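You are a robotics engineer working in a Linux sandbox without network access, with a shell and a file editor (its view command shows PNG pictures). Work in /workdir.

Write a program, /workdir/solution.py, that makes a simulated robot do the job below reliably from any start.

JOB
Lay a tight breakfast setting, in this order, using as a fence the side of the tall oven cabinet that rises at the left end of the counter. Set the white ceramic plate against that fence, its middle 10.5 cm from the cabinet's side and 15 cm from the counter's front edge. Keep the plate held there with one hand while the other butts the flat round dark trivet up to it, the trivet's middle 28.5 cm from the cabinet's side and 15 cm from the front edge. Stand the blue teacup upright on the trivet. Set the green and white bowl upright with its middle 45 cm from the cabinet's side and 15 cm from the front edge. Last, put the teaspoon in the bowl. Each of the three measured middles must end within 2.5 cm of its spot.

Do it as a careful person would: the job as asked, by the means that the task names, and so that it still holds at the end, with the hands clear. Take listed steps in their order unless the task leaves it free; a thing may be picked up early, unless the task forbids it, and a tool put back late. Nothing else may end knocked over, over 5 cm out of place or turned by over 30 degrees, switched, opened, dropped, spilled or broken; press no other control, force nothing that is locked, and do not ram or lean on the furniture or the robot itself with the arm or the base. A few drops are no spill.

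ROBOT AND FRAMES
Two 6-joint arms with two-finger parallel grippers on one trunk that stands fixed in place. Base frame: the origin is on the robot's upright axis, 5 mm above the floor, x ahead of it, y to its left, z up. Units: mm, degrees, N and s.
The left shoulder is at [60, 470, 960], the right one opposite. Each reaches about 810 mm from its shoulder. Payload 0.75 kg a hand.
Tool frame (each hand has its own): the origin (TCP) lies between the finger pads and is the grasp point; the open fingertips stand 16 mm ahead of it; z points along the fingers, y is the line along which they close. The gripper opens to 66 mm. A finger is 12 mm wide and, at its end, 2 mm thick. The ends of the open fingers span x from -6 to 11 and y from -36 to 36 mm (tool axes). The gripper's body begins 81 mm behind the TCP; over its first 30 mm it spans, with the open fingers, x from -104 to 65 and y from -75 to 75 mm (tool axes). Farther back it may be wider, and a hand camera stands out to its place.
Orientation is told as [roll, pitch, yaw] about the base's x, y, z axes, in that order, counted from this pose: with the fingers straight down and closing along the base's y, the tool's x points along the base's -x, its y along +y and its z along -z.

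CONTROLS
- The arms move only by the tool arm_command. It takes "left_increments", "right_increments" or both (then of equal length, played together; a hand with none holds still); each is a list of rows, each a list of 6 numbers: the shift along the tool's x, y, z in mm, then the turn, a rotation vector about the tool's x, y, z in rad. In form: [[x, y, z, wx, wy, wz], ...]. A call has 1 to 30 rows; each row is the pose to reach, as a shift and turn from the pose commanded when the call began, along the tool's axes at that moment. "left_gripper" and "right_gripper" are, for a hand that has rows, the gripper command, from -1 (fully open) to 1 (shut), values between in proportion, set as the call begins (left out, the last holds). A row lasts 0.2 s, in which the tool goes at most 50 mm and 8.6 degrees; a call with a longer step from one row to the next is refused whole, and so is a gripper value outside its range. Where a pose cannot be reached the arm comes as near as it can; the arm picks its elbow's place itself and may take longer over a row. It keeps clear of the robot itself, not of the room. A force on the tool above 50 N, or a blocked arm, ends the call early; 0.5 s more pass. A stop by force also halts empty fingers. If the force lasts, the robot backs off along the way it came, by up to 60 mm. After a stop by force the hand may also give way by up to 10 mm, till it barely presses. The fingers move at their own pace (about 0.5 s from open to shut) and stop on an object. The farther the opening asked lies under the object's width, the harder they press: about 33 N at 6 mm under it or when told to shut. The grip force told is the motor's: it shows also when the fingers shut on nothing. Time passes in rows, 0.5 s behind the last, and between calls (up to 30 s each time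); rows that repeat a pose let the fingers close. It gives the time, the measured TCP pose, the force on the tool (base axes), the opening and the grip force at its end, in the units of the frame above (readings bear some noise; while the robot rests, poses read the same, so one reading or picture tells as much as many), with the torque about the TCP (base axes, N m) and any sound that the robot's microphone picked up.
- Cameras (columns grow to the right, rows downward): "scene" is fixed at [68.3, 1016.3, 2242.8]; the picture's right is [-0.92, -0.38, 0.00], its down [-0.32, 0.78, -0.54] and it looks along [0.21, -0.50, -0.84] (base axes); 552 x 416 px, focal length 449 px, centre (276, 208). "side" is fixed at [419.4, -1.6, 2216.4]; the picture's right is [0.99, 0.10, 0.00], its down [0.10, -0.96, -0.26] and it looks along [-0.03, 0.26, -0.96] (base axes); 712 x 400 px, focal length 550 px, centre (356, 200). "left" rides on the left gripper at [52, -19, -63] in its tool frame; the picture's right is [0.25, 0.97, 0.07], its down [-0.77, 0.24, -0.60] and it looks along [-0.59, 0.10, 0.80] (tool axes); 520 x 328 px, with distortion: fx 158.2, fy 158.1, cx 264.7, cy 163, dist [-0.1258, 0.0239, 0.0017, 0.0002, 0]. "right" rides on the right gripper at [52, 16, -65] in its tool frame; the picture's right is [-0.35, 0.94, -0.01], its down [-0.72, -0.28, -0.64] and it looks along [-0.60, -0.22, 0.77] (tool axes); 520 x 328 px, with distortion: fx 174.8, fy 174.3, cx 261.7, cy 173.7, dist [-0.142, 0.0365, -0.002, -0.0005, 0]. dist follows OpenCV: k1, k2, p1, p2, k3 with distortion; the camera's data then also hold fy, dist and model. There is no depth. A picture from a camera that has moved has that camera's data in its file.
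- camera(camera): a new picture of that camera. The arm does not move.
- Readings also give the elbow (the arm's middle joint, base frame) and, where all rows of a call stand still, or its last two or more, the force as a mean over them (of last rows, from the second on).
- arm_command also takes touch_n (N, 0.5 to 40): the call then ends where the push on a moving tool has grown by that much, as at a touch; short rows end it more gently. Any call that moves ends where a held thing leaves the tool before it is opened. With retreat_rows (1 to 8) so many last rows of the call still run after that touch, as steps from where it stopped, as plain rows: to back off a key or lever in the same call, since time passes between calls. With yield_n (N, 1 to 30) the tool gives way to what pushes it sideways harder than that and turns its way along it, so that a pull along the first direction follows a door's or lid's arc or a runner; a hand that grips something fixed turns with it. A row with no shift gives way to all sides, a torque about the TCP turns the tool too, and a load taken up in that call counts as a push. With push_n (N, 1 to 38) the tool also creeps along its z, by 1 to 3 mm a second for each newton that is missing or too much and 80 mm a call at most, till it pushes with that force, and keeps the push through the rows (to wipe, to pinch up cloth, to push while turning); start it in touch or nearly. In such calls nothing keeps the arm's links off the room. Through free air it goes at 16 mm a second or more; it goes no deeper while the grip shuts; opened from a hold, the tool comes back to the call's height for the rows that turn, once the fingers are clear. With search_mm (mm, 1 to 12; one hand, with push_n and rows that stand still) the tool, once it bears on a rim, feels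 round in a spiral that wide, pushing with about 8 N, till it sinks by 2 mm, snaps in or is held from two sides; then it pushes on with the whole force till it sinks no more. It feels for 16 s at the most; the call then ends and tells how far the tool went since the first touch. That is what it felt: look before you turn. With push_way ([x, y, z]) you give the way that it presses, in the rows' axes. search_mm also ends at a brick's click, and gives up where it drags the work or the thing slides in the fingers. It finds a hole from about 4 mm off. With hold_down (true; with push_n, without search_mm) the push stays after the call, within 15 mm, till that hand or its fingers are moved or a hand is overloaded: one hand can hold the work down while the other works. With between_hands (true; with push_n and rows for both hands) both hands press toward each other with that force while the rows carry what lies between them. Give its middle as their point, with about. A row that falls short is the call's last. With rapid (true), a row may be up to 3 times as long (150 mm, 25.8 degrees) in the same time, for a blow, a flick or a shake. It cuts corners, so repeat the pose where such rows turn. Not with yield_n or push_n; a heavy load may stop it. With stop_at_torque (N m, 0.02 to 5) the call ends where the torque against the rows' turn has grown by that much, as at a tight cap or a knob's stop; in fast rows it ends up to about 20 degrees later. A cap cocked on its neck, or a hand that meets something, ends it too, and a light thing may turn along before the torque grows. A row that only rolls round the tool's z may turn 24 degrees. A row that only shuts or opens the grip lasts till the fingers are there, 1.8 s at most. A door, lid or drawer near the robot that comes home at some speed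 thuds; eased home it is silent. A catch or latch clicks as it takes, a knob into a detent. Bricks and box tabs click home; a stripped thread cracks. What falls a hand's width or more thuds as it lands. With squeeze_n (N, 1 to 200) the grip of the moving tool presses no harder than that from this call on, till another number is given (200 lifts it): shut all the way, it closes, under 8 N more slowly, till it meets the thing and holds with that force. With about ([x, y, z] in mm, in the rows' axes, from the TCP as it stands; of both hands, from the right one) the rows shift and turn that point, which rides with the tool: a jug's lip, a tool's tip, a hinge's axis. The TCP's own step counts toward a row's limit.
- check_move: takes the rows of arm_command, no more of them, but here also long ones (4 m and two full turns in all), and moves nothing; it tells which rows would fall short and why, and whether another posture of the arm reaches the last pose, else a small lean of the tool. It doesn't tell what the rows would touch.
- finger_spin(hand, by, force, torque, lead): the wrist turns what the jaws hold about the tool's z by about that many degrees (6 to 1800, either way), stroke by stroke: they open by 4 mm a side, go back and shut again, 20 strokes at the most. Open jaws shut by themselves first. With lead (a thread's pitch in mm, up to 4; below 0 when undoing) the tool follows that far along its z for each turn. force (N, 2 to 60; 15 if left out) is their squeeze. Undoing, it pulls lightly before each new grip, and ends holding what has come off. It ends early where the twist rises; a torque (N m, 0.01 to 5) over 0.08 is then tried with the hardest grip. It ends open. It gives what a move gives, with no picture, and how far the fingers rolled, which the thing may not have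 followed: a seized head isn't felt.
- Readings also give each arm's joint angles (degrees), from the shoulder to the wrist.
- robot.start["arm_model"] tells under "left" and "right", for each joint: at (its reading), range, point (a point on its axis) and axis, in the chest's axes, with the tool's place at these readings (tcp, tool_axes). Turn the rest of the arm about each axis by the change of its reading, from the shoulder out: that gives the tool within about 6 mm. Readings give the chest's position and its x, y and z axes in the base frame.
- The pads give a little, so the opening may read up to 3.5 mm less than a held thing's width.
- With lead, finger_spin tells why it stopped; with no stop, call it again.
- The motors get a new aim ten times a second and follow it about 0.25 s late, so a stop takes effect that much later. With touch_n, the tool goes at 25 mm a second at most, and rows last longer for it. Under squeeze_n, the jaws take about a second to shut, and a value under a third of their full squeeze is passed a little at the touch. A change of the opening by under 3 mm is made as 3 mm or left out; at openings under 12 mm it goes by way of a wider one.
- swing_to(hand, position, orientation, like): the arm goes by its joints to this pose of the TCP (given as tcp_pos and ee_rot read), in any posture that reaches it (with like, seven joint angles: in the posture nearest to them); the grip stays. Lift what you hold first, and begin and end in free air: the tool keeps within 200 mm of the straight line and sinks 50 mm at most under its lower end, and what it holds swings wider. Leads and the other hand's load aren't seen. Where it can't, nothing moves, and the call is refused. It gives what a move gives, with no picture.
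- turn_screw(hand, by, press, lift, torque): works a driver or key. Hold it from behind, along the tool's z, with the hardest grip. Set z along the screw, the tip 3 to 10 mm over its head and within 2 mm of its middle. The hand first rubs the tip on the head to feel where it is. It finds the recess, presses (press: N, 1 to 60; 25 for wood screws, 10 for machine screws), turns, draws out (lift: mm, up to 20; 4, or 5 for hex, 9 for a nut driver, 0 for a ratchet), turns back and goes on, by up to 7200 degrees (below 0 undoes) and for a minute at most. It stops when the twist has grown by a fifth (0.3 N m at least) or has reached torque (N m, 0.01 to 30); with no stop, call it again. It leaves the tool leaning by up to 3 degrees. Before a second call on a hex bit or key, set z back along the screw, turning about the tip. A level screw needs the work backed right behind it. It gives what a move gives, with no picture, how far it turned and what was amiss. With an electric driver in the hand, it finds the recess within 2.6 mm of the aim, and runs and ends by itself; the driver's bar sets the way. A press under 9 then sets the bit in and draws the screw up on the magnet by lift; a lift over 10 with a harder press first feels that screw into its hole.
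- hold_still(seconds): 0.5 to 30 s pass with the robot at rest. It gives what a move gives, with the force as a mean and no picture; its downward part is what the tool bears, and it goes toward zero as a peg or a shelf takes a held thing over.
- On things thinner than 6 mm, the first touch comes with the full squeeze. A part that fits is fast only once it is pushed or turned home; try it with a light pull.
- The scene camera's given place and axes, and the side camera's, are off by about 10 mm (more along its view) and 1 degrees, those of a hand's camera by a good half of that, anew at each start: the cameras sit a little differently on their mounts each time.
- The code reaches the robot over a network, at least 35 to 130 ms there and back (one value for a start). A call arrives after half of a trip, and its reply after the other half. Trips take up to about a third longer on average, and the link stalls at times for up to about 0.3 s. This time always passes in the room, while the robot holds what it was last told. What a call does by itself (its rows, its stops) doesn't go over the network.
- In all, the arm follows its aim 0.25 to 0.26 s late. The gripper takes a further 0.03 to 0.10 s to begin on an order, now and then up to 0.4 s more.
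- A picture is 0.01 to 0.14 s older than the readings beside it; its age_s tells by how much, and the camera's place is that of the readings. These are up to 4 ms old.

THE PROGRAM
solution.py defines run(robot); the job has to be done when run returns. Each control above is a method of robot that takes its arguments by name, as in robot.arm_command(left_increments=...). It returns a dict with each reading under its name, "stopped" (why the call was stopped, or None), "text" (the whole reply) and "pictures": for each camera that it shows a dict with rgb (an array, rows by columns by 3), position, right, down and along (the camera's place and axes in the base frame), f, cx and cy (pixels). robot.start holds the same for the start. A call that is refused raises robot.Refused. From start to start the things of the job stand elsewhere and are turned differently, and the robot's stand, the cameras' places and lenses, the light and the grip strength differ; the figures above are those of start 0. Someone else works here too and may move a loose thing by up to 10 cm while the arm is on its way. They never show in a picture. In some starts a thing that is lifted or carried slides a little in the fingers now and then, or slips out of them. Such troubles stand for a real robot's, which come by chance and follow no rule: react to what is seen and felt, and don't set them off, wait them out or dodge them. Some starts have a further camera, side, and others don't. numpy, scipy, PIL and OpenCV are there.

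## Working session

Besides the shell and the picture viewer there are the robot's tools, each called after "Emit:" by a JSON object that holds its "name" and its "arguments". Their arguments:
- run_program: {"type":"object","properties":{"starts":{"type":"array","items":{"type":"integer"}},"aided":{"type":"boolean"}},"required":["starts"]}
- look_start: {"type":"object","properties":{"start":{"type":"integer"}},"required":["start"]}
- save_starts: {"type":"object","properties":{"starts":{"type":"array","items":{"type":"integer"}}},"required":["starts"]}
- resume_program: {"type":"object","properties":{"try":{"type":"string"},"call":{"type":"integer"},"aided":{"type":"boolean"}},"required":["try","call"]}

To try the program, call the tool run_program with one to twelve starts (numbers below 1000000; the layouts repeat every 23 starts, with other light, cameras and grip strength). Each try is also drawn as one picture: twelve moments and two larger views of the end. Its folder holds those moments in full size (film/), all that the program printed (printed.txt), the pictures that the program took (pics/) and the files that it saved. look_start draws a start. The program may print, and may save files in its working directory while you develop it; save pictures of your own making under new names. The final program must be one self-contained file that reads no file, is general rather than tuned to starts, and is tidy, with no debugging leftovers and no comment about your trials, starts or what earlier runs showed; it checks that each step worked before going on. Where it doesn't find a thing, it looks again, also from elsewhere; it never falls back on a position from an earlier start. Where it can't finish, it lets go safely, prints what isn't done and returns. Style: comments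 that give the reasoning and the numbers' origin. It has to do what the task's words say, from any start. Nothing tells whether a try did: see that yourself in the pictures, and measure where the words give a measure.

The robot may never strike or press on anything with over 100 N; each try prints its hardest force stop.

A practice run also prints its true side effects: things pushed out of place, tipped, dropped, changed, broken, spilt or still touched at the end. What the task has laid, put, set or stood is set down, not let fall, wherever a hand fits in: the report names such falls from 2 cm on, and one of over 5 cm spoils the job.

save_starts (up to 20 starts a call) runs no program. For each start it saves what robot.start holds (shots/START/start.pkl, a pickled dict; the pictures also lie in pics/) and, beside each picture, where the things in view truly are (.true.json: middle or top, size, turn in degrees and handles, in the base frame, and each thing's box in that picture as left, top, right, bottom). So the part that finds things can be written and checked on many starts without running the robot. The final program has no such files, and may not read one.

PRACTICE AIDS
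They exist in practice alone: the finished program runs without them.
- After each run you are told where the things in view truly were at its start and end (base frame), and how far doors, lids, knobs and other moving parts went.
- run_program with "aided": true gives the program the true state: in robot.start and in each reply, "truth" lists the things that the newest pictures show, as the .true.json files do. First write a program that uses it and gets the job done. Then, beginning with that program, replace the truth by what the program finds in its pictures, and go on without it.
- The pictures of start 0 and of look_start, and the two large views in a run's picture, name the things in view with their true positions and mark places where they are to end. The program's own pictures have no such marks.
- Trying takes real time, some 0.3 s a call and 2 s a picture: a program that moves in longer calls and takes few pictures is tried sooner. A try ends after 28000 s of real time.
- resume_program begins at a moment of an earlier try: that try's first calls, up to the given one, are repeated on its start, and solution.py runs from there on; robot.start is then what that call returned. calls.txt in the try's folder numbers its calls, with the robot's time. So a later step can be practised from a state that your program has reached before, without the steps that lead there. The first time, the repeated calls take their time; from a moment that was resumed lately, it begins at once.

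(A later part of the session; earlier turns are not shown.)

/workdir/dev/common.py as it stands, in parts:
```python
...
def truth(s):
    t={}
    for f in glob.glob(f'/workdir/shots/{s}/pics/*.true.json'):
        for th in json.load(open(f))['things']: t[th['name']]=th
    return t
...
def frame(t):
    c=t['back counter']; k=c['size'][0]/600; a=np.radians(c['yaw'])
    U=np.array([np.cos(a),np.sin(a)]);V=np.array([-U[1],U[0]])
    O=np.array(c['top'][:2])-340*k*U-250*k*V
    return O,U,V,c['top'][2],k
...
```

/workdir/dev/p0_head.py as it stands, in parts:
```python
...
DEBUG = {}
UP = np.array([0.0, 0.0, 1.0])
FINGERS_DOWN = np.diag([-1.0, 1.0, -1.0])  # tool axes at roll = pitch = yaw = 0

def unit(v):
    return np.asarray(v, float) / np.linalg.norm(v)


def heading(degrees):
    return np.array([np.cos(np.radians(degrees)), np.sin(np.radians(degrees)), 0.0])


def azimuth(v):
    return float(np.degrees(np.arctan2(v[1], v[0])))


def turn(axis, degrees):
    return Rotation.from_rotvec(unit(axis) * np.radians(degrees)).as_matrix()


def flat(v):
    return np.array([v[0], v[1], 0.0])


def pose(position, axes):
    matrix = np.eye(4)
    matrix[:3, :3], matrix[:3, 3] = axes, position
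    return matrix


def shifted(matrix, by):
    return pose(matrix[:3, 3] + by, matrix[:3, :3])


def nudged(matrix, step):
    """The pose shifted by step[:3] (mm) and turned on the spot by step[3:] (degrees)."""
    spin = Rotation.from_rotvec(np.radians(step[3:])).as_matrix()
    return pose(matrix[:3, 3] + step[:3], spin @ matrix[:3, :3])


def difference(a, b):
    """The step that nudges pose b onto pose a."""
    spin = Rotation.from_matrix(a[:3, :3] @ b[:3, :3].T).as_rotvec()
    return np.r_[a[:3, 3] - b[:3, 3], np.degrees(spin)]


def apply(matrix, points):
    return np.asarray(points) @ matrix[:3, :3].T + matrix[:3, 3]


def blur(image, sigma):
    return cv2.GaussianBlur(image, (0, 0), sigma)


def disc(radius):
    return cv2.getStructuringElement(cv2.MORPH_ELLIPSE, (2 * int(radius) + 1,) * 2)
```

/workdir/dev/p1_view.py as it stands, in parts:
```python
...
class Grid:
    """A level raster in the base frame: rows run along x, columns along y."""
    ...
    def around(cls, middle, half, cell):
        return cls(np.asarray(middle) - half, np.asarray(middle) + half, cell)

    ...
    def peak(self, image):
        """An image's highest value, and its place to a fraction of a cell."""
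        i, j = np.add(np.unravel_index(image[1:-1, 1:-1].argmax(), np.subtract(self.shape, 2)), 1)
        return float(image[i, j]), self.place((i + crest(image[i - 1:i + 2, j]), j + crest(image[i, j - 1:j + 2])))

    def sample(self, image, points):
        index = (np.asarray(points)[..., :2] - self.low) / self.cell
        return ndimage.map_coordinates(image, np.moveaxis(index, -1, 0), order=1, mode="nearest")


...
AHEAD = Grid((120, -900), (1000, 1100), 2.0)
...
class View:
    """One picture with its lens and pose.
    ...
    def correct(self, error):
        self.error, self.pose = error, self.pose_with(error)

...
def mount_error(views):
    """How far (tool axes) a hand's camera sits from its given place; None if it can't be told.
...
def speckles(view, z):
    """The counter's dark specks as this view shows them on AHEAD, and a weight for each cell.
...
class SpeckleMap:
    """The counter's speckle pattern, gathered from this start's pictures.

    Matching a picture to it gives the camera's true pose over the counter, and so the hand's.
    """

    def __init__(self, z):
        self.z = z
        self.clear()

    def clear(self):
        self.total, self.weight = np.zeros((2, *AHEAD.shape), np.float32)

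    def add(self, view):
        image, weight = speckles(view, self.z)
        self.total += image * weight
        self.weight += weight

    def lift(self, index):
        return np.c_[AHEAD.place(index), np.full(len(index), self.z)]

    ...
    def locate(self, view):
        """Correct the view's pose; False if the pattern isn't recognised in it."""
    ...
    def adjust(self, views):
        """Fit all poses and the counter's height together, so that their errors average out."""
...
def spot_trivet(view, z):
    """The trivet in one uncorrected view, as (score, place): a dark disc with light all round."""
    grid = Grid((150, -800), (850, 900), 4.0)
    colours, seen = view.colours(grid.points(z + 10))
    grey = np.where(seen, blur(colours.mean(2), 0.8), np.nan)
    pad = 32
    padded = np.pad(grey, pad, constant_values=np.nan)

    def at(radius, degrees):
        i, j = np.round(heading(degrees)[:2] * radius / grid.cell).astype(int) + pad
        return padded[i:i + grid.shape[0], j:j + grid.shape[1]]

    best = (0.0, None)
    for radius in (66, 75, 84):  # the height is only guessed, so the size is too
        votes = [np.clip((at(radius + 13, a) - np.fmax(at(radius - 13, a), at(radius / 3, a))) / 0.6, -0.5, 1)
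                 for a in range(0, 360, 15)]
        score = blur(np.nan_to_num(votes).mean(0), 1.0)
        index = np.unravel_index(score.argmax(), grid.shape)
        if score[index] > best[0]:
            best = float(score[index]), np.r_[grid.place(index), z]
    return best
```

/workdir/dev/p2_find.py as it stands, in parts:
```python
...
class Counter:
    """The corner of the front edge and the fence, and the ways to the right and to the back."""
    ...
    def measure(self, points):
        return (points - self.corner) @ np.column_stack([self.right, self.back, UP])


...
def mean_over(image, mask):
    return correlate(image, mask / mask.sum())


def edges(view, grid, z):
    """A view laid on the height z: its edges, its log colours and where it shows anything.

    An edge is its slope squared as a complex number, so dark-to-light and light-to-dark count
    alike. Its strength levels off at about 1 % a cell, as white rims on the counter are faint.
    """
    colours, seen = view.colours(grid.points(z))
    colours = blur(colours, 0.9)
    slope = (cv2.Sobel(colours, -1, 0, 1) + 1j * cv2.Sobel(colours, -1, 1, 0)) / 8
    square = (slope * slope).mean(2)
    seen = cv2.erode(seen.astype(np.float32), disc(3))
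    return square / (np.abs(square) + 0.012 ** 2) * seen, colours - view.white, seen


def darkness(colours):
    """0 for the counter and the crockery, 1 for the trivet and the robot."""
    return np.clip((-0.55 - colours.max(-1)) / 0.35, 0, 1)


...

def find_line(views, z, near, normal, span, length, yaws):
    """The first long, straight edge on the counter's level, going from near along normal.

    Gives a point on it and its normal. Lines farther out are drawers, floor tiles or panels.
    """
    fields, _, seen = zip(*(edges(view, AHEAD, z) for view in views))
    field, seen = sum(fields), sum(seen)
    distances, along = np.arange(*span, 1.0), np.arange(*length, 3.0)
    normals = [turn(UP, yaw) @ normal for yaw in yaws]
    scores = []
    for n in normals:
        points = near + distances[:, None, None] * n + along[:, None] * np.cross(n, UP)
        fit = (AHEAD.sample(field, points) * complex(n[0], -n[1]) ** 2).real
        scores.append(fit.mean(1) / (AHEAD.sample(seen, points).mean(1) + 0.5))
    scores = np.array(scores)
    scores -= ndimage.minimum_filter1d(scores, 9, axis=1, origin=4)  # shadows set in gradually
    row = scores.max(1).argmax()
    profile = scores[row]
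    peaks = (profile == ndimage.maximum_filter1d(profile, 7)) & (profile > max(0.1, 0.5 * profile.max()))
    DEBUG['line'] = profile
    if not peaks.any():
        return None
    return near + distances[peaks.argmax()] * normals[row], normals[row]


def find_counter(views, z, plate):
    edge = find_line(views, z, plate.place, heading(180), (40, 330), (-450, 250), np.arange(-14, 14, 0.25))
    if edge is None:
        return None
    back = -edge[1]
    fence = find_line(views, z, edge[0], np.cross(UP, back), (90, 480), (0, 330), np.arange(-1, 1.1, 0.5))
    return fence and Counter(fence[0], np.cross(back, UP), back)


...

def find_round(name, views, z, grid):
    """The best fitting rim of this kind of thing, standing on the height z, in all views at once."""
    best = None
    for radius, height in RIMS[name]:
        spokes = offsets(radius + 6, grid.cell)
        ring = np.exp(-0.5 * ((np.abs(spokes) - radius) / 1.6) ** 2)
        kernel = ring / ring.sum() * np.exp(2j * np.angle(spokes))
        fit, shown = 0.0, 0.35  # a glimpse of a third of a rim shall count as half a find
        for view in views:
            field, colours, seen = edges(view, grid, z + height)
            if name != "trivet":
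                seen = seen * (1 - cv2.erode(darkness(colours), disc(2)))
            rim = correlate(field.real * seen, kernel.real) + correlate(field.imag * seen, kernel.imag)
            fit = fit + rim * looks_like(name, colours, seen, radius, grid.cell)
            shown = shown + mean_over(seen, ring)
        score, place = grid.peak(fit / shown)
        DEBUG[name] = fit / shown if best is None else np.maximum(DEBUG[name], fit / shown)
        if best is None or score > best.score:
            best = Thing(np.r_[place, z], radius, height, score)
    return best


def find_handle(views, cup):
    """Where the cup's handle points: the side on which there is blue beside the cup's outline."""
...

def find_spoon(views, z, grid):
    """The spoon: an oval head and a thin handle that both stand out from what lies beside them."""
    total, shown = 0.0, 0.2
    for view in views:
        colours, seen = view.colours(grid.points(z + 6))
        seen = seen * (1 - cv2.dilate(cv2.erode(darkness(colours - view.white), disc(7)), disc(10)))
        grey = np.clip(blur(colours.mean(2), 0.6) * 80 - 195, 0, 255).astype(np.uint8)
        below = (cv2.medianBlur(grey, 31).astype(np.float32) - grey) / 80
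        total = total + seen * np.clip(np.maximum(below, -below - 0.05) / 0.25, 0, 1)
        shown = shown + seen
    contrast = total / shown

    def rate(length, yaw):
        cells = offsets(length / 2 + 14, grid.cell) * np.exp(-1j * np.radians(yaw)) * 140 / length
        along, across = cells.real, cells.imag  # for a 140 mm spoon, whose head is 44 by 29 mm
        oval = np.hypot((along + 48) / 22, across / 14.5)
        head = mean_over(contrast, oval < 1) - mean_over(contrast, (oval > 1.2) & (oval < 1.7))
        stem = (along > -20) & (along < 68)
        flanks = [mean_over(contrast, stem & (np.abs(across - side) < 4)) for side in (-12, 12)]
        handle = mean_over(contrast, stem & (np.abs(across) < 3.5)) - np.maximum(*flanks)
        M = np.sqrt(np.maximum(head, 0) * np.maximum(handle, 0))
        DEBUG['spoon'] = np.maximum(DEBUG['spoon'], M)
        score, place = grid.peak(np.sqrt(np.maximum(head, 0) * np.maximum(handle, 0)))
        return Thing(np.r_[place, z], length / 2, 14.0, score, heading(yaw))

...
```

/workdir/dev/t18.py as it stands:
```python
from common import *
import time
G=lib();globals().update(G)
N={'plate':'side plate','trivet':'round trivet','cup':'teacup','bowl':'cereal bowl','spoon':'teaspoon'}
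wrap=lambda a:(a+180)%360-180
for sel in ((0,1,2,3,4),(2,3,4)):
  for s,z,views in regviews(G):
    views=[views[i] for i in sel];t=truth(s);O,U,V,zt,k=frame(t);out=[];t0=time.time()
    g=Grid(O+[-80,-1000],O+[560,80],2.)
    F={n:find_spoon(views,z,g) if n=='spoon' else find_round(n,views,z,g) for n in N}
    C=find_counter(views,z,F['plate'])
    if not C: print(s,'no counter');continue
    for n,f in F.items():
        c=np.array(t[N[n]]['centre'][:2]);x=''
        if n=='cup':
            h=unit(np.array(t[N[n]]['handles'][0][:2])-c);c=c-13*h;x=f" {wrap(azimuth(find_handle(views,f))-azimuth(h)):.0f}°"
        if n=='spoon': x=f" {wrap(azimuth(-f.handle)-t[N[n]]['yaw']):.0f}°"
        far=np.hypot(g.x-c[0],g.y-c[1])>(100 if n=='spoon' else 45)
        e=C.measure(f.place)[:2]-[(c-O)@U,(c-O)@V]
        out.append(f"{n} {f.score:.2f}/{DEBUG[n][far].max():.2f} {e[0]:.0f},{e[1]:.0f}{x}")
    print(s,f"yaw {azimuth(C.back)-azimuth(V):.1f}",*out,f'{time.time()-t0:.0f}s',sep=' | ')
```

View /workdir/dev/v/a.png

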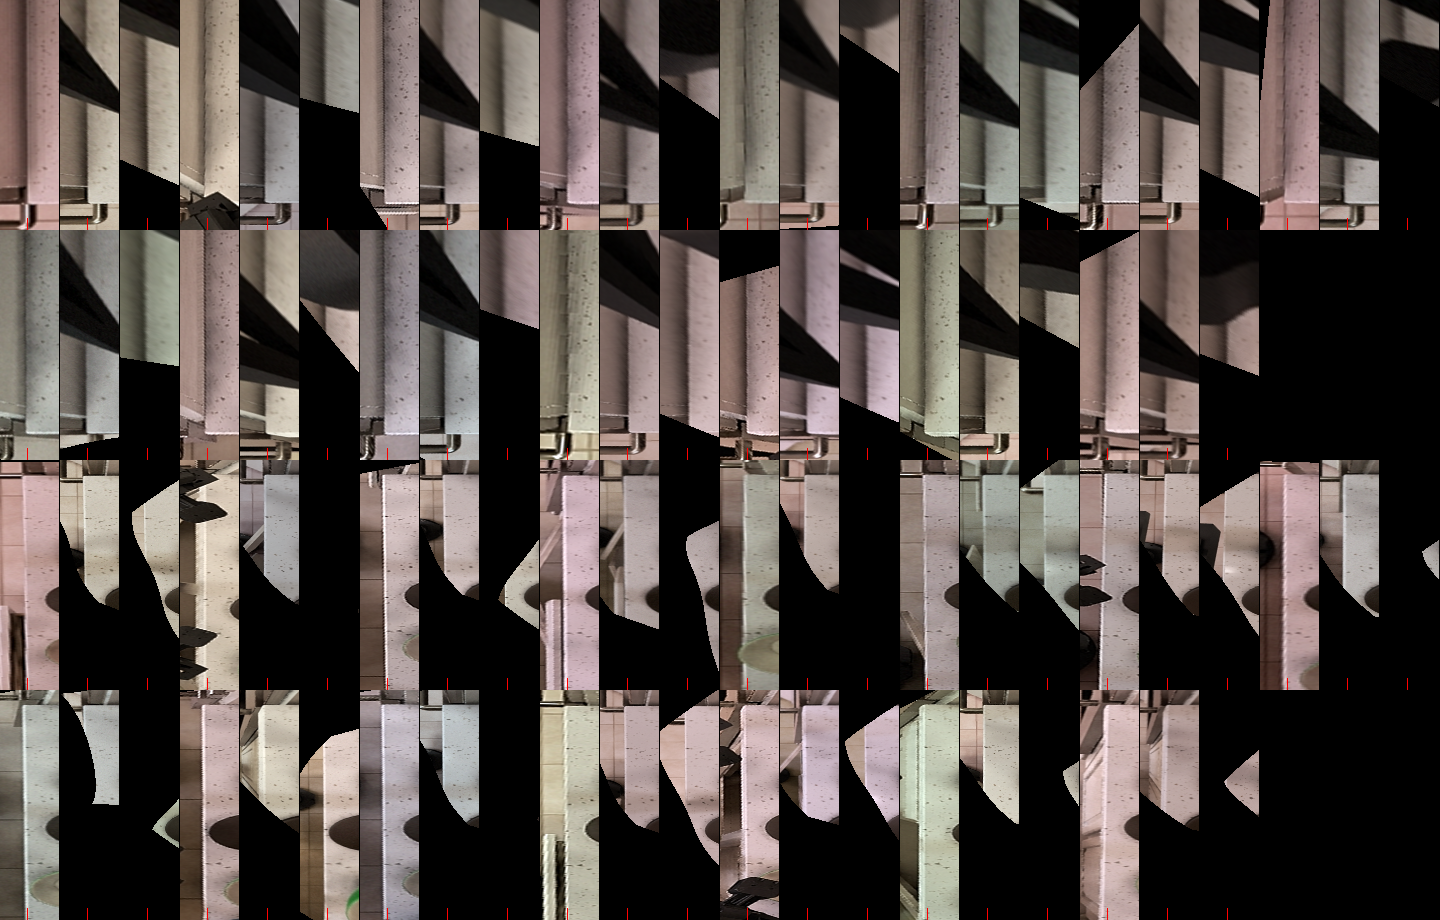

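```bash
cd /workdir/dev; python3 - <<'E'
s=open('p2_find.py').read()
a=s.index('def find_line');b=s.index('def find_counter')
s=s[:a]+'''def find_line(views, z, near, normal, span, length, yaws):
    """The first long, straight step from light to dark on the height z, going along normal.

    Gives a point on it and its normal. Steps farther out are drawers, floor tiles or panels.
    """
    slopes, shown = 0.0, 0.0
    for view in views:
        colours, seen = view.colours(AHEAD.points(z))
        seen = cv2.erode(seen * (1 - darkness(blur(colours, 2) - view.white)), disc(3))
        slope = slope_of(blur(colours.mean(2), 0.9))
        slopes = slopes + seen * slope / np.hypot(np.abs(slope), 0.04)  # shadows set in more gently
        shown = shown + seen
    distances, along = np.arange(*span, 1.0), np.arange(*length, 3.0)
    normals = [turn(UP, yaw) @ normal for yaw in yaws]
    scores = []
    for n in normals:
        points = near + distances[:, None, None] * n + along[:, None] * np.cross(n, UP)
        fall = -(AHEAD.sample(slopes, points) * complex(n[0], -n[1])).real
        scores.append(fall.mean(1) / (AHEAD.sample(shown, points).mean(1) + 0.5))
    row = np.max(scores, axis=1).argmax()
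    profile = scores[row]
    peaks = (profile == ndimage.maximum_filter1d(profile, 13)) & (profile > max(0.25, 0.6 * profile.max()))
    DEBUG.setdefault('line', []).append((profile[peaks.argmax()], profile[:max(1,peaks.argmax()-12)].max(), profile.max()))
    if not peaks.any():
        return None
    return near + distances[peaks.argmax()] * normals[row], normals[row]


'''+s[b:]
s=s.replace('''def edges(view''','''def slope_of(image):
    return (cv2.Sobel(image, -1, 0, 1) + 1j * cv2.Sobel(image, -1, 1, 0)) / 8


def edges(view''').replace('''    slope = (cv2.Sobel(colours, -1, 0, 1) + 1j * cv2.Sobel(colours, -1, 1, 0)) / 8
    square = (slope * slope).mean(2)''','''    square = (slope_of(colours) ** 2).mean(2)''')
s=s.replace('''        below = (cv2.medianBlur(grey, 31).astype(np.float32) - grey) / 80
''','''        ground = np.maximum(cv2.medianBlur(grey, 31), (view.white.mean() - 0.35) * 80 - 195)
        below = (ground.astype(np.float32) - grey) / 80
''')
s=s.replace('''        head = mean_over(contrast, oval < 1) - mean_over(contrast, (oval > 1.2) & (oval < 1.7))
''','''        halo = (oval > 1.25) & (oval < 1.75)
        head = mean_over(contrast, oval < 1) - np.maximum.reduce(
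            [mean_over(contrast, halo & side) for side in (across > 8, across < -8, along < -68)])
''').replace("length / 2 + 14","length / 2 + 20")
open('p2_find.py','w').write(s)
t=open('t18.py').read()
t=t.replace("        e=C.measure","        if n=='spoon': uv=C.measure(g.points(z));far&=(uv[...,0]>50)&(uv[...,1]>20)&(uv[...,1]<480);x+=str(uv[np.unravel_index((DEBUG[n]*far).argmax(),far.shape)][:2].round())\n        e=C.measure").replace('''print(s,f"yaw {azimuth(C.back)-azimuth(V):.1f}",*out,''','''print(s,f"yaw {azimuth(C.back)-azimuth(V):.1f}",(np.ravel(DEBUG['line'][-2:])*100).astype(int),out[0],out[-1],''').replace("for n in N}","for n in ('plate','spoon')}")
open('t18.py','w').write(t)
E
python3 t18.py
```

```text
0 | yaw 0.2 | [45  8 45 45 24 45] | plate 0.65/0.36 -2,3 | spoon 0.63/0.34 -2,3 -1°[1024.  453.] | 7s
19 | yaw 0.2 | [31  6 42 64 31 64] | plate 0.77/0.44 3,4 | spoon 0.50/0.25 5,3 -3°[393. 204.] | 7s
33 | yaw 0.2 | [72  6 72 70 36 70] | plate 0.73/0.37 4,4 | spoon 0.62/0.33 6,8 0°[995. 305.] | 7s
11 | yaw -0.0 | [58  8 58 57 34 57] | plate 0.65/0.39 -1,6 | spoon 0.63/0.25 -5,5 -4°[330. 256.] | 7s
13 | yaw -0.3 | [66 10 66 63 28 63] | plate 0.77/0.38 -0,8 | spoon 0.58/0.33 1,10 1°[930.  94.] | 7s
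14 | yaw 0.2 | [61  9 61 74 32 74] | plate 0.70/0.36 1,4 | spoon 0.62/0.26 3,4 -0°[952. 419.] | 7s
16 | yaw -0.8 | [49  5 49 36 24 36] | plate 0.65/0.37 2,9 | spoon 0.45/0.45 33,135 96°[648. 433.] | 7s
18 | yaw -0.3 | [68  7 68 65 28 65] | plate 0.69/0.37 1,9 | spoon 0.52/0.27 1,13 0°[335. 259.] | 7s
2 | yaw 0.2 | [71 11 71 73 35 73] | plate 0.74/0.39 2,3 | spoon 0.64/0.37 1,3 3°[992. 332.] | 7s
35 | yaw 0.5 | [63  6 63 67 32 67] | plate 0.68/0.36 2,5 | spoon 0.70/0.28 4,3 0°[382. 222.] | 7s
4 | yaw -0.0 | [75  6 75 67 30 67] | plate 0.71/0.39 2,8 | spoon 0.47/0.27 4,12 0°[514. 469.] | 7s
5 | yaw -0.0 | [49  5 49 56 22 56] | plate 0.73/0.33 -5,5 | spoon 0.65/0.23 -7,4 -1°[389. 111.] | 7s
6 | yaw 0.2 | [54 12 54 69 24 69] | plate 0.71/0.35 -0,3 | spoon 0.62/0.28 1,5 -0°[356. 243.] | 7s
7 | yaw -0.0 | [61  6 61 66 31 66] | plate 0.64/0.39 2,7 | spoon 0.55/0.33 5,6 0°[343. 253.] | 7s
8 | yaw -0.3 | [49 11 49 71 28 71] | plate 0.74/0.39 0,5 | spoon 0.41/0.31 -621,-166 -26°[329. 258.] | 7s
0 | yaw 0.5 | [42  6 42 55 20 55] | plate 0.62/0.45 -3,2 | spoon 0.58/0.21 -1,-5 -1°[398. 174.] | 6s
19 | yaw 0.5 | [38  4 38 42 18 42] | plate 0.68/0.54 2,-2 | spoon 0.56/0.31 6,-8 -1°[847. 212.] | 6s
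33 | yaw 0.5 | [55  6 55 45 18 45] | plate 0.69/0.44 1,2 | spoon 0.56/0.44 4,1 -2°[938. 280.] | 6s
11 | yaw 0.2 | [54  7 54 33 18 33] | plate 0.59/0.43 -5,2 | spoon 0.49/0.41 -4,-1 -6°[654. 440.] | 6s
13 | yaw -1.8 | [30  7 30 40 15 40] | plate 0.78/0.50 -5,16 | spoon 0.51/0.45 -617,-69 85°[927. 118.] | 6s
14 | yaw 0.2 | [61  6 61 68 21 68] | plate 0.64/0.43 -1,6 | spoon 0.56/0.40 2,5 -2°[577. 443.] | 6s
16 | yaw -0.5 | [51  5 51 54 21 54] | plate 0.61/0.55 2,8 | spoon 0.42/0.42 35,141 100°[649. 440.] | 6s
18 | yaw 0.5 | [50  8 50 30 19 30] | plate 0.62/0.55 0,3 | spoon 0.52/0.28 -265,-295 -88°[733. 146.] | 6s
2 no counter
35 | yaw 0.7 | [63  5 63 31 15 31] | plate 0.65/0.36 1,2 | spoon 0.64/0.25 5,-2 2°[739. 439.] | 6s
4 | yaw 0.2 | [39  7 39 40 18 40] | plate 0.67/0.50 -2,5 | spoon 0.46/0.35 -646,-157 162°[685. 414.] | 6s
5 | yaw -0.0 | [47  6 47 60 19 60] | plate 0.69/0.55 -6,5 | spoon 0.56/0.31 -42,-289 109°[741. 108.] | 6s
6 | yaw 0.5 | [59  9 59 54 18 54] | plate 0.67/0.39 -2,2 | spoon 0.55/0.36 -2,-0 -2°[918. 436.] | 6s
7 | yaw 1.0 | [28  4 28 28 17 28] | plate 0.56/0.44 -1,-5 | spoon 0.43/0.32 3,-7 0°[878. 229.] | 6s
8 | yaw 0.2 | [45 10 45 51 19 51] | plate 0.70/0.60 -1,2 | spoon 0.40/0.36 181,204 -66°[794. 479.] | 6s
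```

```bash
cd /workdir/dev; cat > t20.py <<'E'
from common import *
for s in sorted(range(40),key=lambda s:s%23):
    t=truth(s);O,U,V,z,k=frame(t);uv=lambda n:np.array([(np.array(t[n]['centre'][:2])-O)@U,(np.array(t[n]['centre'][:2])-O)@V])
    sp=uv('teaspoon');a=np.radians(t['teaspoon']['yaw']);d=np.array([np.cos(a),np.sin(a)]);d=np.array([d@U,d@V])
    seg=sp+np.linspace(-.5,.5,21)[:,None]*t['teaspoon']['size'][0]*d
    c=np.array(t['teaspoon']['centre'][:2]);rel=lambda S:(int(np.linalg.norm(c-S)),int((np.degrees(a-np.arctan2(*(c-S)[::-1]))+180)%360-180))
    print(s%23,s,'sp',sp.round(),'toBowlGoal',int(np.linalg.norm(seg-[450,150],axis=1).min()),'R',rel([60,-470]),'L',rel([60,470]),'cup',uv('teacup').round(),*[f"{n[:5]}{uv(n).round()}" for n in t if n in('honey jar','oats canister','canister')])
E
python3 t20.py
```

```text
0 0 sp [602. 325.] toBowlGoal 222 R (913, -13) L (596, 60) cup [492. 292.]
0 23 sp [602. 325.] toBowlGoal 222 R (913, -13) L (596, 60) cup [492. 292.]
1 1 sp [645. 239.] toBowlGoal 163 R (599, 59) L (888, 134) cup [492. 320.]
1 24 sp [644. 239.] toBowlGoal 162 R (599, 59) L (888, 134) cup [491. 320.]
2 2 sp [630. 285.] toBowlGoal 180 R (591, 149) L (911, -136) cup [513. 306.]
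2 25 sp [630. 285.] toBowlGoal 180 R (591, 149) L (911, -136) cup [513. 306.]
3 3 sp [506. 294.] toBowlGoal 149 R (601, -158) L (838, -79) cup [379. 319.]
3 26 sp [506. 294.] toBowlGoal 149 R (601, -158) L (838, -79) cup [379. 319.]
4 4 sp [636. 282.] toBowlGoal 215 R (633, -177) L (940, -107) cup [455. 255.]
4 27 sp [636. 282.] toBowlGoal 215 R (633, -177) L (940, -107) cup [455. 255.]
5 5 sp [633. 287.] toBowlGoal 174 R (883, -66) L (567, 10) cup [412. 388.]
5 28 sp [633. 287.] toBowlGoal 174 R (883, -66) L (567, 10) cup [412. 388.]
6 6 sp [591. 266.] toBowlGoal 128 R (597, 115) L (758, -157) cup [498. 317.] honey[739. 325.]
6 29 sp [591. 266.] toBowlGoal 128 R (597, 115) L (758, -157) cup [498. 317.] honey[739. 325.]
7 7 sp [647. 310.] toBowlGoal 250 R (660, -177) L (866, -102) cup [368. 320.]
7 30 sp [647. 309.] toBowlGoal 250 R (659, -177) L (865, -102) cup [368. 320.]
8 8 sp [618. 281.] toBowlGoal 209 R (626, 177) L (913, -109) cup [509. 304.]
8 31 sp [618. 281.] toBowlGoal 209 R (626, 177) L (913, -109) cup [509. 304.]
9 9 sp [593. 279.] toBowlGoal 132 R (671, -41) L (871, 32) cup [463. 265.]
9 32 sp [593. 279.] toBowlGoal 132 R (671, -41) L (871, 32) cup [463. 265.]
10 10 sp [575. 273.] toBowlGoal 129 R (589, 149) L (881, -133) cup [350. 318.]
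10 33 sp [575. 273.] toBowlGoal 129 R (589, 149) L (881, -133) cup [350. 318.]
11 11 sp [618. 295.] toBowlGoal 152 R (627, 89) L (867, 165) cup [340. 336.]
11 34 sp [618. 295.] toBowlGoal 152 R (627, 89) L (867, 165) cup [340. 336.]
12 12 sp [552. 302.] toBowlGoal 124 R (551, -34) L (948, 38) cup [386. 331.] honey[677. 373.]
12 35 sp [552. 302.] toBowlGoal 124 R (551, -34) L (948, 38) cup [386. 331.] honey[677. 373.]
13 13 sp [607. 208.] toBowlGoal 98 R (606, -106) L (850, -28) cup [488. 281.]
13 36 sp [607. 208.] toBowlGoal 98 R (606, -106) L (850, -28) cup [488. 281.]
14 14 sp [609. 313.] toBowlGoal 161 R (816, 101) L (681, 178) cup [473. 281.]
14 37 sp [609. 313.] toBowlGoal 161 R (816, 101) L (681, 178) cup [473. 281.]
15 15 sp [550. 327.] toBowlGoal 138 R (676, 116) L (914, -172) cup [400. 321.]
15 38 sp [550. 327.] toBowlGoal 138 R (676, 116) L (914, -172) cup [400. 321.]
16 16 sp [615. 298.] toBowlGoal 191 R (777, 29) L (603, 114) cup [368. 325.]
16 39 sp [615. 298.] toBowlGoal 191 R (777, 29) L (603, 114) cup [368. 325.]
17 17 sp [624. 305.] toBowlGoal 187 R (876, -49) L (595, 26) cup [525. 301.] honey[716. 319.]
18 18 sp [628. 280.] toBowlGoal 193 R (604, 160) L (909, -126) cup [491. 273.] honey[712. 305.]
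19 19 sp [621. 304.] toBowlGoal 223 R (613, 5) L (893, 80) cup [480. 285.] honey[705. 316.]
20 20 sp [632. 282.] toBowlGoal 179 R (603, 59) L (917, 132) cup [461. 266.]
21 21 sp [621. 236.] toBowlGoal 140 R (571, 55) L (863, 134) cup [433. 319.]
22 22 sp [592. 326.] toBowlGoal 191 R (633, -113) L (927, -42) cup [413. 314.]
```

```bash
cd /workdir/dev; cat > p3_arm.py <<'E'
UPPER_ARM, FOREARM, HAND = 305.9, 300.0, 199.8  # link lengths, from the arm's model
WIDE_OPEN = 66.0
# Friction and gravity leave waist, shoulder and elbow this many degrees behind their aim,
# when turning backward (first row) and forward (second row).
JOINT_LAG = np.array([[-0.2, -1.8, -0.9], [0.2, 0.75, 0.7]])


def attitude(toward, tilt, roll=0.0):
    """Tool axes with the fingers leaning by tilt toward an azimuth, and rolled about themselves."""
    return Rotation.from_euler("ZYZ", [toward, -tilt, roll], degrees=True).as_matrix() @ FINGERS_DOWN


def backed_off(tool, by):
    return shifted(tool, -by * tool[:3, 2])


class Arm:
    """One arm. Goals are true poses over the counter; readings are off from them by self.error."""

    def __init__(self, robot, name):
        self.robot, self.name = robot, name
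        self.side = 1 if name == "left" else -1
        self.shoulder = np.array([60.0, 470.0 * self.side, 960.0])
        self.error = np.zeros(6)
        self.mount_error = None
        self.take(robot.start)
        self.aim = self.read  # the commanded pose, from which a call's rows are counted

    def take(self, reply):
        axes = Rotation.from_euler("xyz", reply[self.name + "_ee_rot"], degrees=True).as_matrix()
        self.read = pose(reply[self.name + "_tcp_pos"], axes @ FINGERS_DOWN)
        self.opening = reply[self.name + "_opening"]

    @property
    def tool(self):
        return nudged(self.read, self.error)

    def joints(self, read):
        """Waist, upper arm (from upright) and elbow bend in degrees; a bend of 0 is out of reach."""
        wrist = backed_off(read, HAND)[:3, 3] - self.shoulder
        far = np.linalg.norm(wrist)
        at_shoulder = np.arccos(np.clip((UPPER_ARM ** 2 + far ** 2 - FOREARM ** 2) / (2 * UPPER_ARM * far), -1, 1))
        bend = np.arccos(np.clip((far ** 2 - UPPER_ARM ** 2 - FOREARM ** 2) / (2 * UPPER_ARM * FOREARM), -1, 1))
        return np.degrees([np.arctan2(wrist[1], wrist[0]), np.arccos(wrist[2] / far) - at_shoulder, bend])

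    def forearm(self, joints):
        """The forearm's pose: its origin is the elbow, and its z runs to the wrist."""
        waist, upper, bend = joints
        above, below = Rotation.from_euler("ZY", [[waist, upper], [waist, upper + bend]], degrees=True).as_matrix()
        return pose(self.shoulder + UPPER_ARM * above[:, 2], below)

    def split(self, read):
        """A pose as position, lean and yaw, the yaw within the half turn that the wrist has each way."""
        axis = np.cross(-UP, read[:3, 2])
        lean = axis / max(np.linalg.norm(axis), 1e-9) * np.arccos(np.clip(-read[2, 2], -1, 1))
        yaw = azimuth(-Rotation.from_rotvec(-lean).apply(read[:3, 0]))
        waist = self.joints(read)[0]
        return np.r_[read[:3, 3], np.degrees(lean), waist + (yaw - waist + 180) % 360 - 180]

    def path(self, begin, end, pace):
        """Poses along a straight line, easing in and out, at most pace mm and 6.5 degrees apart."""
        begin = self.split(begin)
        change = self.split(end) - begin
        count = int(1.5 * max(np.linalg.norm(change[:3]) / pace, np.linalg.norm(change[3:]) / 6.5)) + 3
        shares = np.arange(1, count + 1) / count
        for share in shares * shares * (3 - 2 * shares):
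            step = begin + share * change
            yield share, nudged(pose(step[:3], attitude(step[6], 0)), np.r_[0, 0, 0, step[3:6]])

    def move(self, goal, pace=32.0, start=None):
        """Move straight to the goal, aiming ahead of it by the joints' lag.

        A hand that presses on something gives its last goal as start, so that the push stays on.
        """
        begin = self.read if start is None else nudged(start, -self.error)
        joints = self.joints(begin)
        gap = self.joints(self.aim) - joints
        lag = np.clip(gap, *JOINT_LAG)
        push, aims = gap - lag, []
        for share, step in self.path(begin, nudged(goal, -self.error), pace):
            before, joints = joints, self.joints(step)
            lag = np.clip(lag + 3 * (joints - before), *JOINT_LAG)
            ahead = self.forearm(joints + lag + (1 - share) * push) @ np.linalg.inv(self.forearm(joints))
            aims.append(ahead @ step)
        for first in range(0, len(aims), 30):
            self.command(aims[first:first + 30])

    def settle(self, goal, within=2.0):
        """Move through free air, and then take out what the readings show to be left."""
        self.move(goal)
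        for _ in range(3):
            joints = self.joints(self.read)
            lag = np.clip(self.joints(self.aim) - joints, *JOINT_LAG)  # any more is the load's doing
            self.aim = self.forearm(joints + lag) @ np.linalg.inv(self.forearm(joints)) @ self.read
            if np.linalg.norm(difference(goal, self.tool)[:3]) < within:
                break
            self.move(goal)

    def grip(self, opening, squeeze=200):
        self.command([self.aim], squeeze_n=squeeze, **{self.name + "_gripper": 1 - 2 * opening / WIDE_OPEN})

    def command(self, aims, **options):
        steps = [np.linalg.inv(self.aim) @ aim for aim in aims]
        rows = [np.round(np.r_[step[:3, 3], Rotation.from_matrix(step[:3, :3]).as_rotvec()], 5).tolist()
                for step in steps]
        reply = self.robot.arm_command(**{self.name + "_increments": rows}, **options)
        self.take(reply)
        self.aim = self.read if reply["stopped"] else aims[-1]
        if reply["stopped"]:
            raise Setback(f"the {self.name} arm was stopped: {reply['stopped']}")


E
cat > p4_plan.py <<'E'
# The hand as balls (tool x, y, z and radius): palm, finger rail, the bulky housing, camera, wrist.
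HAND_BALLS = np.array([[0, 0, -115, 38], [0, 52, -102, 26], [0, -52, -102, 26], [-55, 0, -108, 30],
                       [-92, 0, -105, 30], [50, 0, -74, 27], [0, 0, -160, 38], [0, 0, -200, 45]], float)
TALLEST = 230.0  # the tallest of the other things on the counter, a canister
TRAVEL = 165.0  # the TCP's height on the way: over boxes and jars, the wrist under the wall cabinets


def finger_balls(opening):
    return np.array([[3, side * (opening / 2 + out), z, radius] for side in (1, -1)
                     for out, z, radius in ((6, -12, 10), (12, -42, 17))], float)


class Planner:
    """Chooses among ways to do a thing by reach, joint limits and room round the hand."""

    def __init__(self, counter, things, bare):
        self.counter, self.things = counter, things
        # Whatever was not seen to be bare counter may hold something tall, if a jar fits there.
        unknown = ~bare & (counter.measure(AHEAD.points(0.0))[..., 1] > 20)
        unknown = cv2.morphologyEx(unknown.astype(np.uint8), cv2.MORPH_OPEN, disc(30 / AHEAD.cell))
        self.room = AHEAD.cell * (ndimage.distance_transform_edt(1 - unknown) - ndimage.distance_transform_edt(unknown))

    def cost(self, arm, tool, opening, touched):
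        """How awkward a pose is; infinite if it can't be reached or would hit something."""
        read = nudged(tool, -arm.error)
        joints = arm.joints(read)
        if not 17 < joints[2] < 155:
            return np.inf
        forearm = arm.forearm(joints)
        twist, pitch, roll = Rotation.from_matrix(forearm[:3, :3].T @ read[:3, :3]).as_euler("ZYZ", degrees=True)
        if abs(twist) > 120 or pitch > 120 or abs(roll) > 160:
            return np.inf
        strain = np.maximum([30 - joints[2], 20 - pitch, abs(roll) / 4 - 25], 0).sum() + abs(roll) / 30

        balls = np.vstack([finger_balls(opening), HAND_BALLS])
        points = np.vstack([apply(tool, balls[:, :3]), apply(forearm, np.arange(0, FOREARM, 50)[:, None] * UP)])
        radii = np.r_[balls[:, 3], np.full(len(points) - len(balls), 40.0)]
        u, v, h = self.counter.measure(points).T
        gaps = [(np.hypot(np.minimum(v, 0), np.maximum(h, 0)) - radii)[4:],
                np.hypot(np.maximum(u, 0), np.minimum(v + 25, 0)) - radii]  # dials stand out from the oven
        for name, thing in self.things.items():
            beside = np.linalg.norm((points - thing.place)[:, :2], axis=1) - thing.radius
            gap = np.hypot(np.maximum(beside, 0), np.maximum(points[:, 2] - thing.place[2] - thing.height, 0)) - radii
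            gaps.append(gap[4:] if name in touched or thing.height < 30 else gap)
        gap = np.concatenate(gaps).min()
        if gap < 0:
            return np.inf
        doubtful = (np.maximum(AHEAD.sample(self.room, points), h - TALLEST) - radii).min()
        return strain + 2 * max(20 - gap, 0) + 0.7 * max(20 - doubtful, 0)

    def choose(self, arms, options, opening, touched=()):
        """The best (arm, poses) of the options, each a dislike and the poses it has to pass."""
        best = np.inf, None
        for dislike, poses in sorted(options, key=lambda option: option[0]):
            for arm in arms:
                worst = 0.0
                for tool in poses:
                    if dislike + worst < best[0]:
                        worst = max(worst, self.cost(arm, tool, opening, touched))
                if dislike + worst < best[0]:
                    best = dislike + worst, (arm, poses)
        DEBUG['cost'] = best[0]
        return best[1]


E
cat > p5_scene.py <<'E'
# Scores under which a find is more likely some other thing's edge.
SURE = {"plate": 0.45, "trivet": 0.42, "cup": 0.3, "bowl": 0.45, "spoon": 0.33}


class Scene:
    """What the robot knows of the counter and the things on it, and its ways of looking."""

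    def __init__(self, robot, arms):
        self.robot, self.arms = robot, arms
        self.fixed = [name for name in ("side", "scene") if name in robot.start["pictures"]]
        self.map = SpeckleMap(900.0)  # a worktop's usual height, until the pictures tell better
        self.located = []
        self.open_views = {arm.name: [] for arm in arms}
        self.counter, self.things = None, {}
        self.vacated = np.zeros(AHEAD.shape, bool)

    def fixed_views(self):
        return [View(name, self.robot.camera(camera=name)["pictures"][name]) for name in self.fixed]

    def hand_view(self, arm):
        arm.take(self.robot.hold_still(seconds=0.5))  # the picture lags the readings
        view = View(arm.name, self.robot.camera(camera=arm.name)["pictures"][arm.name], arm.read)
        if arm.mount_error is None and arm.opening > WIDE_OPEN - 1:
            self.open_views[arm.name].append(view)
            arm.mount_error = mount_error(self.open_views[arm.name]) if len(self.open_views[arm.name]) > 1 else None
        if arm.mount_error is not None:
            view.mount = shifted(view.mount, arm.mount_error)
        view.correct(arm.error)
        return view

    def park(self, arm):
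        """Hold the hand before the chest, clear of the counter and looking across it."""
        arm.move(pose([175, 250 * arm.side, 1150], attitude(-55 * arm.side, 0)))

    def get_ready(self, arm):
        """From a start that may be low or beside the cabinet: back first, then up and across."""
        x, y, z = arm.read[:3, 3]
        out = y * arm.side
        if out > 330:
            if z < 1000:
                arm.move(pose([min(x, 185), y, 1000], arm.read[:3, :3]))
            x = 150 if out > 560 else 190
            arm.move(pose([x, y, max(z, 1000)], arm.read[:3, :3]))
            inward = attitude(-80 * arm.side, 0)  # turns the bulky housing away from the cabinet
            arm.move(pose([x, y, 1130], inward))
            if out > 500:
                arm.move(pose([175, arm.shoulder[1], 1130], inward))
        self.park(arm)
        arm.grip(WIDE_OPEN)

    def rough_trivet(self):
        """A first idea of where the work is: the place of the trivet on which the views agree most."""
        spots = [spot_trivet(view, self.map.z) for view in self.fixed_views()]
        for ahead, inward, toward in ((0, 0, 55), (40, 70, 15), (40, 70, -25)):
            for arm in self.arms:
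                arm.move(pose([175 + ahead, (250 - inward) * arm.side, 1150], attitude(-toward * arm.side, ahead / 3)))
                spots.append(spot_trivet(self.hand_view(arm), self.map.z))
                self.park(arm)
            groups = [[(score, other) for score, other in spots if score > 0.7 and np.linalg.norm(other - place) < 90]
                      for _, place in spots]
            best = max(groups, key=lambda group: sum(score - 0.65 for score, _ in group))
            if len(best) > 1 or best and best[0][0] > 0.93:
                return np.mean([place for _, place in best], axis=0)
        raise Trouble("the trivet is nowhere to be seen")

    def survey_from(self, arm, place):
        """Add a picture from over this place to the map; False if the arm can't get there."""
        toward = azimuth(place - arm.shoulder)
        tools = [pose(np.r_[place[:2], self.map.z + 180], attitude(toward, tilt, -toward)) for tilt in range(0, 35, 5)]
        tools = [tool for tool in tools if arm.joints(tool)[2] > 30]
        if not tools:
            return False
        for inward in (0, 40, 80):  # over something dark, the fingertips don't show
            arm.move(shifted(tools[0], -inward * heading(toward + 60 * arm.side)))
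            view = self.hand_view(arm)
            if arm.mount_error is not None:
                break
        if not self.located:
            self.map.add(view)
        self.include(view)
        return True

    def include(self, view):
        if self.map.locate(view):
            self.located.append(view)
            self.map.adjust(self.located)

    def survey(self):
        """Map the counter, find its front edge and the fence, and see where everything is."""
        left, right = self.arms
        for arm in self.arms:
            self.get_ready(arm)
        trivet, fixed = self.rough_trivet(), self.fixed_views()
        self.survey_from(left, trivet + [-45, 120, 0])
        for view in fixed:
            self.include(view)
        for leftward in (230, 320, 400):  # step by step, so as to stop well before the cabinet
            self.counter = find_counter(self.located, self.map.z, trivet)
            if self.counter and self.counter.measure(left.tool[:3, 3])[0] < 290:
                break
            self.survey_from(left, trivet + [-45, leftward, 0])
        for arm in (right, left):
            self.park(left if arm is right else right)
            if self.survey_from(arm, trivet + [-20, -130, 0]):
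                break
        for view in fixed:
            if view not in self.located:
                self.include(view)
        self.counter = find_counter(self.located, self.map.z, trivet)
        if self.counter is None:
            raise Trouble("the counter's front edge and the cabinet's side can't be made out")
        for view in self.located:
            self.map.confirm(view)
            for arm in self.arms:
                if arm.name == view.name:
                    arm.error = view.error
        for name in ("trivet", "plate", "bowl", "cup", "spoon"):
            self.find(name, self.located)

    def look(self, arm):
        """New pictures from this hand and the fixed cameras; they also tell where the hand truly is."""
        views, view = [], self.hand_view(arm)
        if self.map.locate(view):
            arm.error = view.error
            self.map.confirm(view)
            self.map.add(view)
        views.append(view)
        for view in self.fixed_views():
            for earlier in self.located:
                if earlier.name == view.name:
                    view.correct(earlier.error)
                    view.white = earlier.white
                    views.append(view)
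        return views

    def find(self, name, views, near=None, reach=125, lifted=0.0):
        """Seek a thing within reach of a place, or all over the counter, and remember it."""
        if near is None:
            corners = np.array([self.counter.at(u, v) for u in (-20, 950) for v in (-40, 500)])
            grid = Grid(corners.min(0), corners.max(0), 2.0)
            u, v, _ = np.moveaxis(self.counter.measure(grid.points(0.0)), 2, 0)
            allowed = (u > 40) & (v > 10) & (v < 450)
        else:
            grid = Grid.around(near, reach + 120, 2.0)
            allowed = np.hypot(grid.x - near[0], grid.y - near[1]) < reach
        z = self.map.z + lifted
        thing = find_spoon(views, z, grid, allowed) if name == "spoon" else find_round(name, views, z, grid, allowed)
        DEBUG['found'] = thing
        if thing.score < SURE[name]:
            return None
        if name == "cup":
            thing.handle = find_handle(views, thing)
        self.things[name] = thing
        self.vacated |= np.hypot(AHEAD.x - thing.place[0], AHEAD.y - thing.place[1]) < thing.radius * (name != "spoon")
        return thing

    def planner(self, **changed):
        """A planner for the things as they are, or as they will be."""
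        things = {name: thing for name, thing in {**self.things, **changed}.items() if thing}
        return Planner(self.counter, things, self.map.bare | self.vacated)


E
python3 - <<'E'
s=open('p2_find.py').read()
s=s.replace("def find_counter(views, z, plate):","def find_counter(views, z, trivet):").replace("plate.place, heading(180), (40, 330), (-450, 250)","np.r_[trivet[:2], z], heading(180), (0, 300), (-250, 450)").replace("(90, 480)","(200, 750)")
s=s.replace("def find_round(name, views, z, grid):","def find_round(name, views, z, grid, allowed):").replace("grid.peak(fit / shown)","grid.peak(allowed * fit / shown)").replace("def find_spoon(views, z, grid):","def find_spoon(views, z, grid, allowed):").replace("grid.peak(np.sqrt(","grid.peak(allowed * np.sqrt(")
s=s.replace("return fence and Counter(fence[0], np","# The light chamfer's outer end is what shows, about 3 mm before the top's edge.\n    return fence and Counter(fence[0] + 3 * back, np")
open('p2_find.py','w').write(s)
s=open('p1_view.py').read()
s=s.replace('''        self.z = z
        self.clear()
''','''        self.z = z
        self.bare, self.witnesses = np.zeros(AHEAD.shape, bool), []
        self.clear()
''').replace('''    def lift(self''','''    def confirm(self, view):
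        """Mark as bare where this view and one from elsewhere show the same specks."""
        image, _ = speckles(view, self.z)
        strength, eye = np.sqrt(blur(image * image, 6) + 0.003), view.pose[:3, 3]
        for other, other_strength, other_eye in self.witnesses:
            if np.linalg.norm(eye - other_eye) > 60:
                self.bare |= blur(image * other, 6) > 0.5 * strength * other_strength
        self.witnesses.append((image, strength, eye))

    def lift(self''').replace("best = (0.0, None)","best = (0.0, np.zeros(3))")
open('p1_view.py','w').write(s)
s=open('p0_head.py').read()
s=s.replace('''def unit(v)''','''class Setback(Exception):
    """An attempt went wrong, but another may succeed."""


class Trouble(Exception):
    """The job can't be finished."""


def unit(v)''')
open('p0_head.py','w').write(s)
E
cat > log_tail.py <<'E'


import pickle, time, traceback
np.set_printoptions(precision=1,suppress=True,linewidth=220)
LOG=open('log.txt','w');REC=[];TRUTH={};NAMES={'plate':'side plate','trivet':'round trivet','cup':'teacup','bowl':'cereal bowl','spoon':'teaspoon'}
def log(*a): print(*a,file=LOG,flush=True)
def tframe():
    c=TRUTH['back counter']; k=c['size'][0]/600; U=heading(c['yaw']);V=np.cross(UP,U)
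    return Counter(np.array(c['top'])-340*k*U-250*k*V,U,V)
def tr(n):
    t=TRUTH.get(NAMES[n])
    if not t: return ''
    C=tframe();c=np.array(t['centre'],float)
    if n=='cup': c=c-13*unit(flat(np.array(t['handles'][0])-c))
    return f"TRUE {C.measure(c)[:2].round()} z{np.array(t['foot_top_z'])-C.corner[2]} tilt {t['tilt']} yaw {t['yaw']}"
class Spy:
    def __init__(s,r):
        s.r=r;s.start=r.start;s.Refused=r.Refused;s.n=0;s.upd(r.start)
        if globals().get('NOSIDE'): s.start['pictures'].pop('side',None)
    def upd(s,r):
        t=r.get('truth')
        if t:
            for x in (t['things'] if isinstance(t,dict) else t): TRUTH[x['name']]=x
        if 'left_tcp_pos' in r: s.last=r
        return r
    def __getattr__(s,n):
        def f(**k): s.n+=1;return s.upd(getattr(s.r,n)(**k))
        return f
def wrap(cls,name,after):
    f=getattr(cls,name)
    def g(self,*a,**k):
        try: r=f(self,*a,**k)
        except Exception as e: log('  !!',name,repr(e)[:300]);raise
        after(self,r,*a,**k);return r
    setattr(cls,name,g)
SC=[]
def uvh(T): return (SC[0].counter.measure(T[:3,3]) if SC and SC[0].counter else T[:3,3]).round()
wrap(Scene,'__init__',lambda s,r,*a:SC.append(s))
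wrap(Arm,'move',lambda s,r,goal,*a,**k:log(f'   #{s.robot.n} mv',s.name[0],uvh(goal),'miss',difference(s.tool,goal),'J',np.round(s.robot.last[s.name+'_joint angles']).astype(int),'o',s.opening))
wrap(Arm,'grip',lambda s,r,*a,**k:log(f'   #{s.robot.n} grip',s.name[0],a,k,s.opening,uvh(s.tool)))
wrap(SpeckleMap,'locate',lambda s,r,v:log('  locate',v.name,v.count,v.error))
def _found(s,r,name,views,near=None,reach=125,lifted=0.):
    t=DEBUG['found'];log('  find',name,'OK' if r else 'NO',f'{t.score:.2f} r{t.radius}',s.counter.measure(t.place).round(),'' if t.handle is None else round(azimuth(t.handle)),tr(name))
    REC.append(dict(name=name,views=[v.__dict__ for v in views],near=near,reach=reach,lifted=lifted,z=s.map.z,counter=s.counter.__dict__,truth=dict(TRUTH),found=t.__dict__))
wrap(Scene,'find',_found)
wrap(Planner,'choose',lambda s,r,*a,**k:log('  plan',f"{DEBUG['cost']:.0f}",*((r[0].name,*[(uvh(p),r[0].split(p)[3:].round()) for p in r[1][:2]]) if r else ())))
_run=run
def run(robot):
    t0=time.process_time()
    try: _run(Spy(robot))
    except Exception: log(traceback.format_exc());raise
    finally:
        log('cpu',time.process_time()-t0,*[n+' '+tr(n) for n in NAMES],sep='\n')
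        for r in REC:
            for v in r['views']: v['rgb']=v['rgb'].astype(np.uint8)
        pickle.dump(REC,open('rec.pkl','wb'))
        if SC: cv2.imwrite('bare.png',(SC[0].map.bare*200+SC[0].vacated*55).astype(np.uint8)[::-1,::-1])
E
cat > e5.py <<'E'
def run(robot):
    arms=left,right=Arm(robot,'left'),Arm(robot,'right');S=Scene(robot,arms);S.survey();C=S.counter
    log('mount',left.mount_error,right.mount_error,'z',S.map.z-tframe().corner[2])
    S.park(right)
    def G(p): return backed_off(pose(p.place-C.back*p.radius+18*UP,attitude(azimuth(C.back),45,-90)),5)
    g=G(S.things['plate']);h=backed_off(g,90)
    left.move(shifted(h,80*UP));left.move(h)
    p=S.find('plate',S.look(left),S.things['plate'].place);g=G(p)
    left.grip(26);left.settle(backed_off(g,30));left.move(g,8);left.grip(0,30)
    p=S.find('plate',S.look(left),p.place) or p
    a=left.tool;b=shifted(g,C.at(125,150)-p.place)
    left.move(b,12,start=g)
    p=S.find('plate',S.look(left),C.at(125,150))
    c=shifted(b,C.at(94,150)-p.place);left.move(c,6,start=b)
    p=S.find('plate',S.look(left),C.at(105,150))
    t=S.things['trivet'];goal=C.at(275,150);az=azimuth(goal-right.shoulder)
    for tilt in range(10,52,2):
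        A=attitude(az,tilt);tip=lambda q,z:backed_off(pose(q+z*UP-25*heading(az),A),16)
        if right.joints(nudged(tip(goal,0),-right.error))[2]>20: break
    right.move(shifted(tip(t.place,10),150*UP));right.move(backed_off(tip(t.place,10),100))
    t=S.find('trivet',S.look(right),t.place)
    right.grip(0);right.settle(tip(t.place,35));right.move(tip(t.place,-2),8);right.move(tip(goal,-2),14,start=tip(t.place,-2))
    right.move(shifted(right.tool,30*UP));right.grip(66);right.move(backed_off(right.tool,80))
    v=S.look(right);t=S.find('trivet',v,goal);S.find('plate',v,p.place)
    left.grip(26);left.move(backed_off(left.tool,90),12);left.grip(66);S.find('plate',S.look(left),p.place)
E
cat p[0-5]_*.py e5.py log_tail.py > ../solution.py
```

```text
(no output)
```

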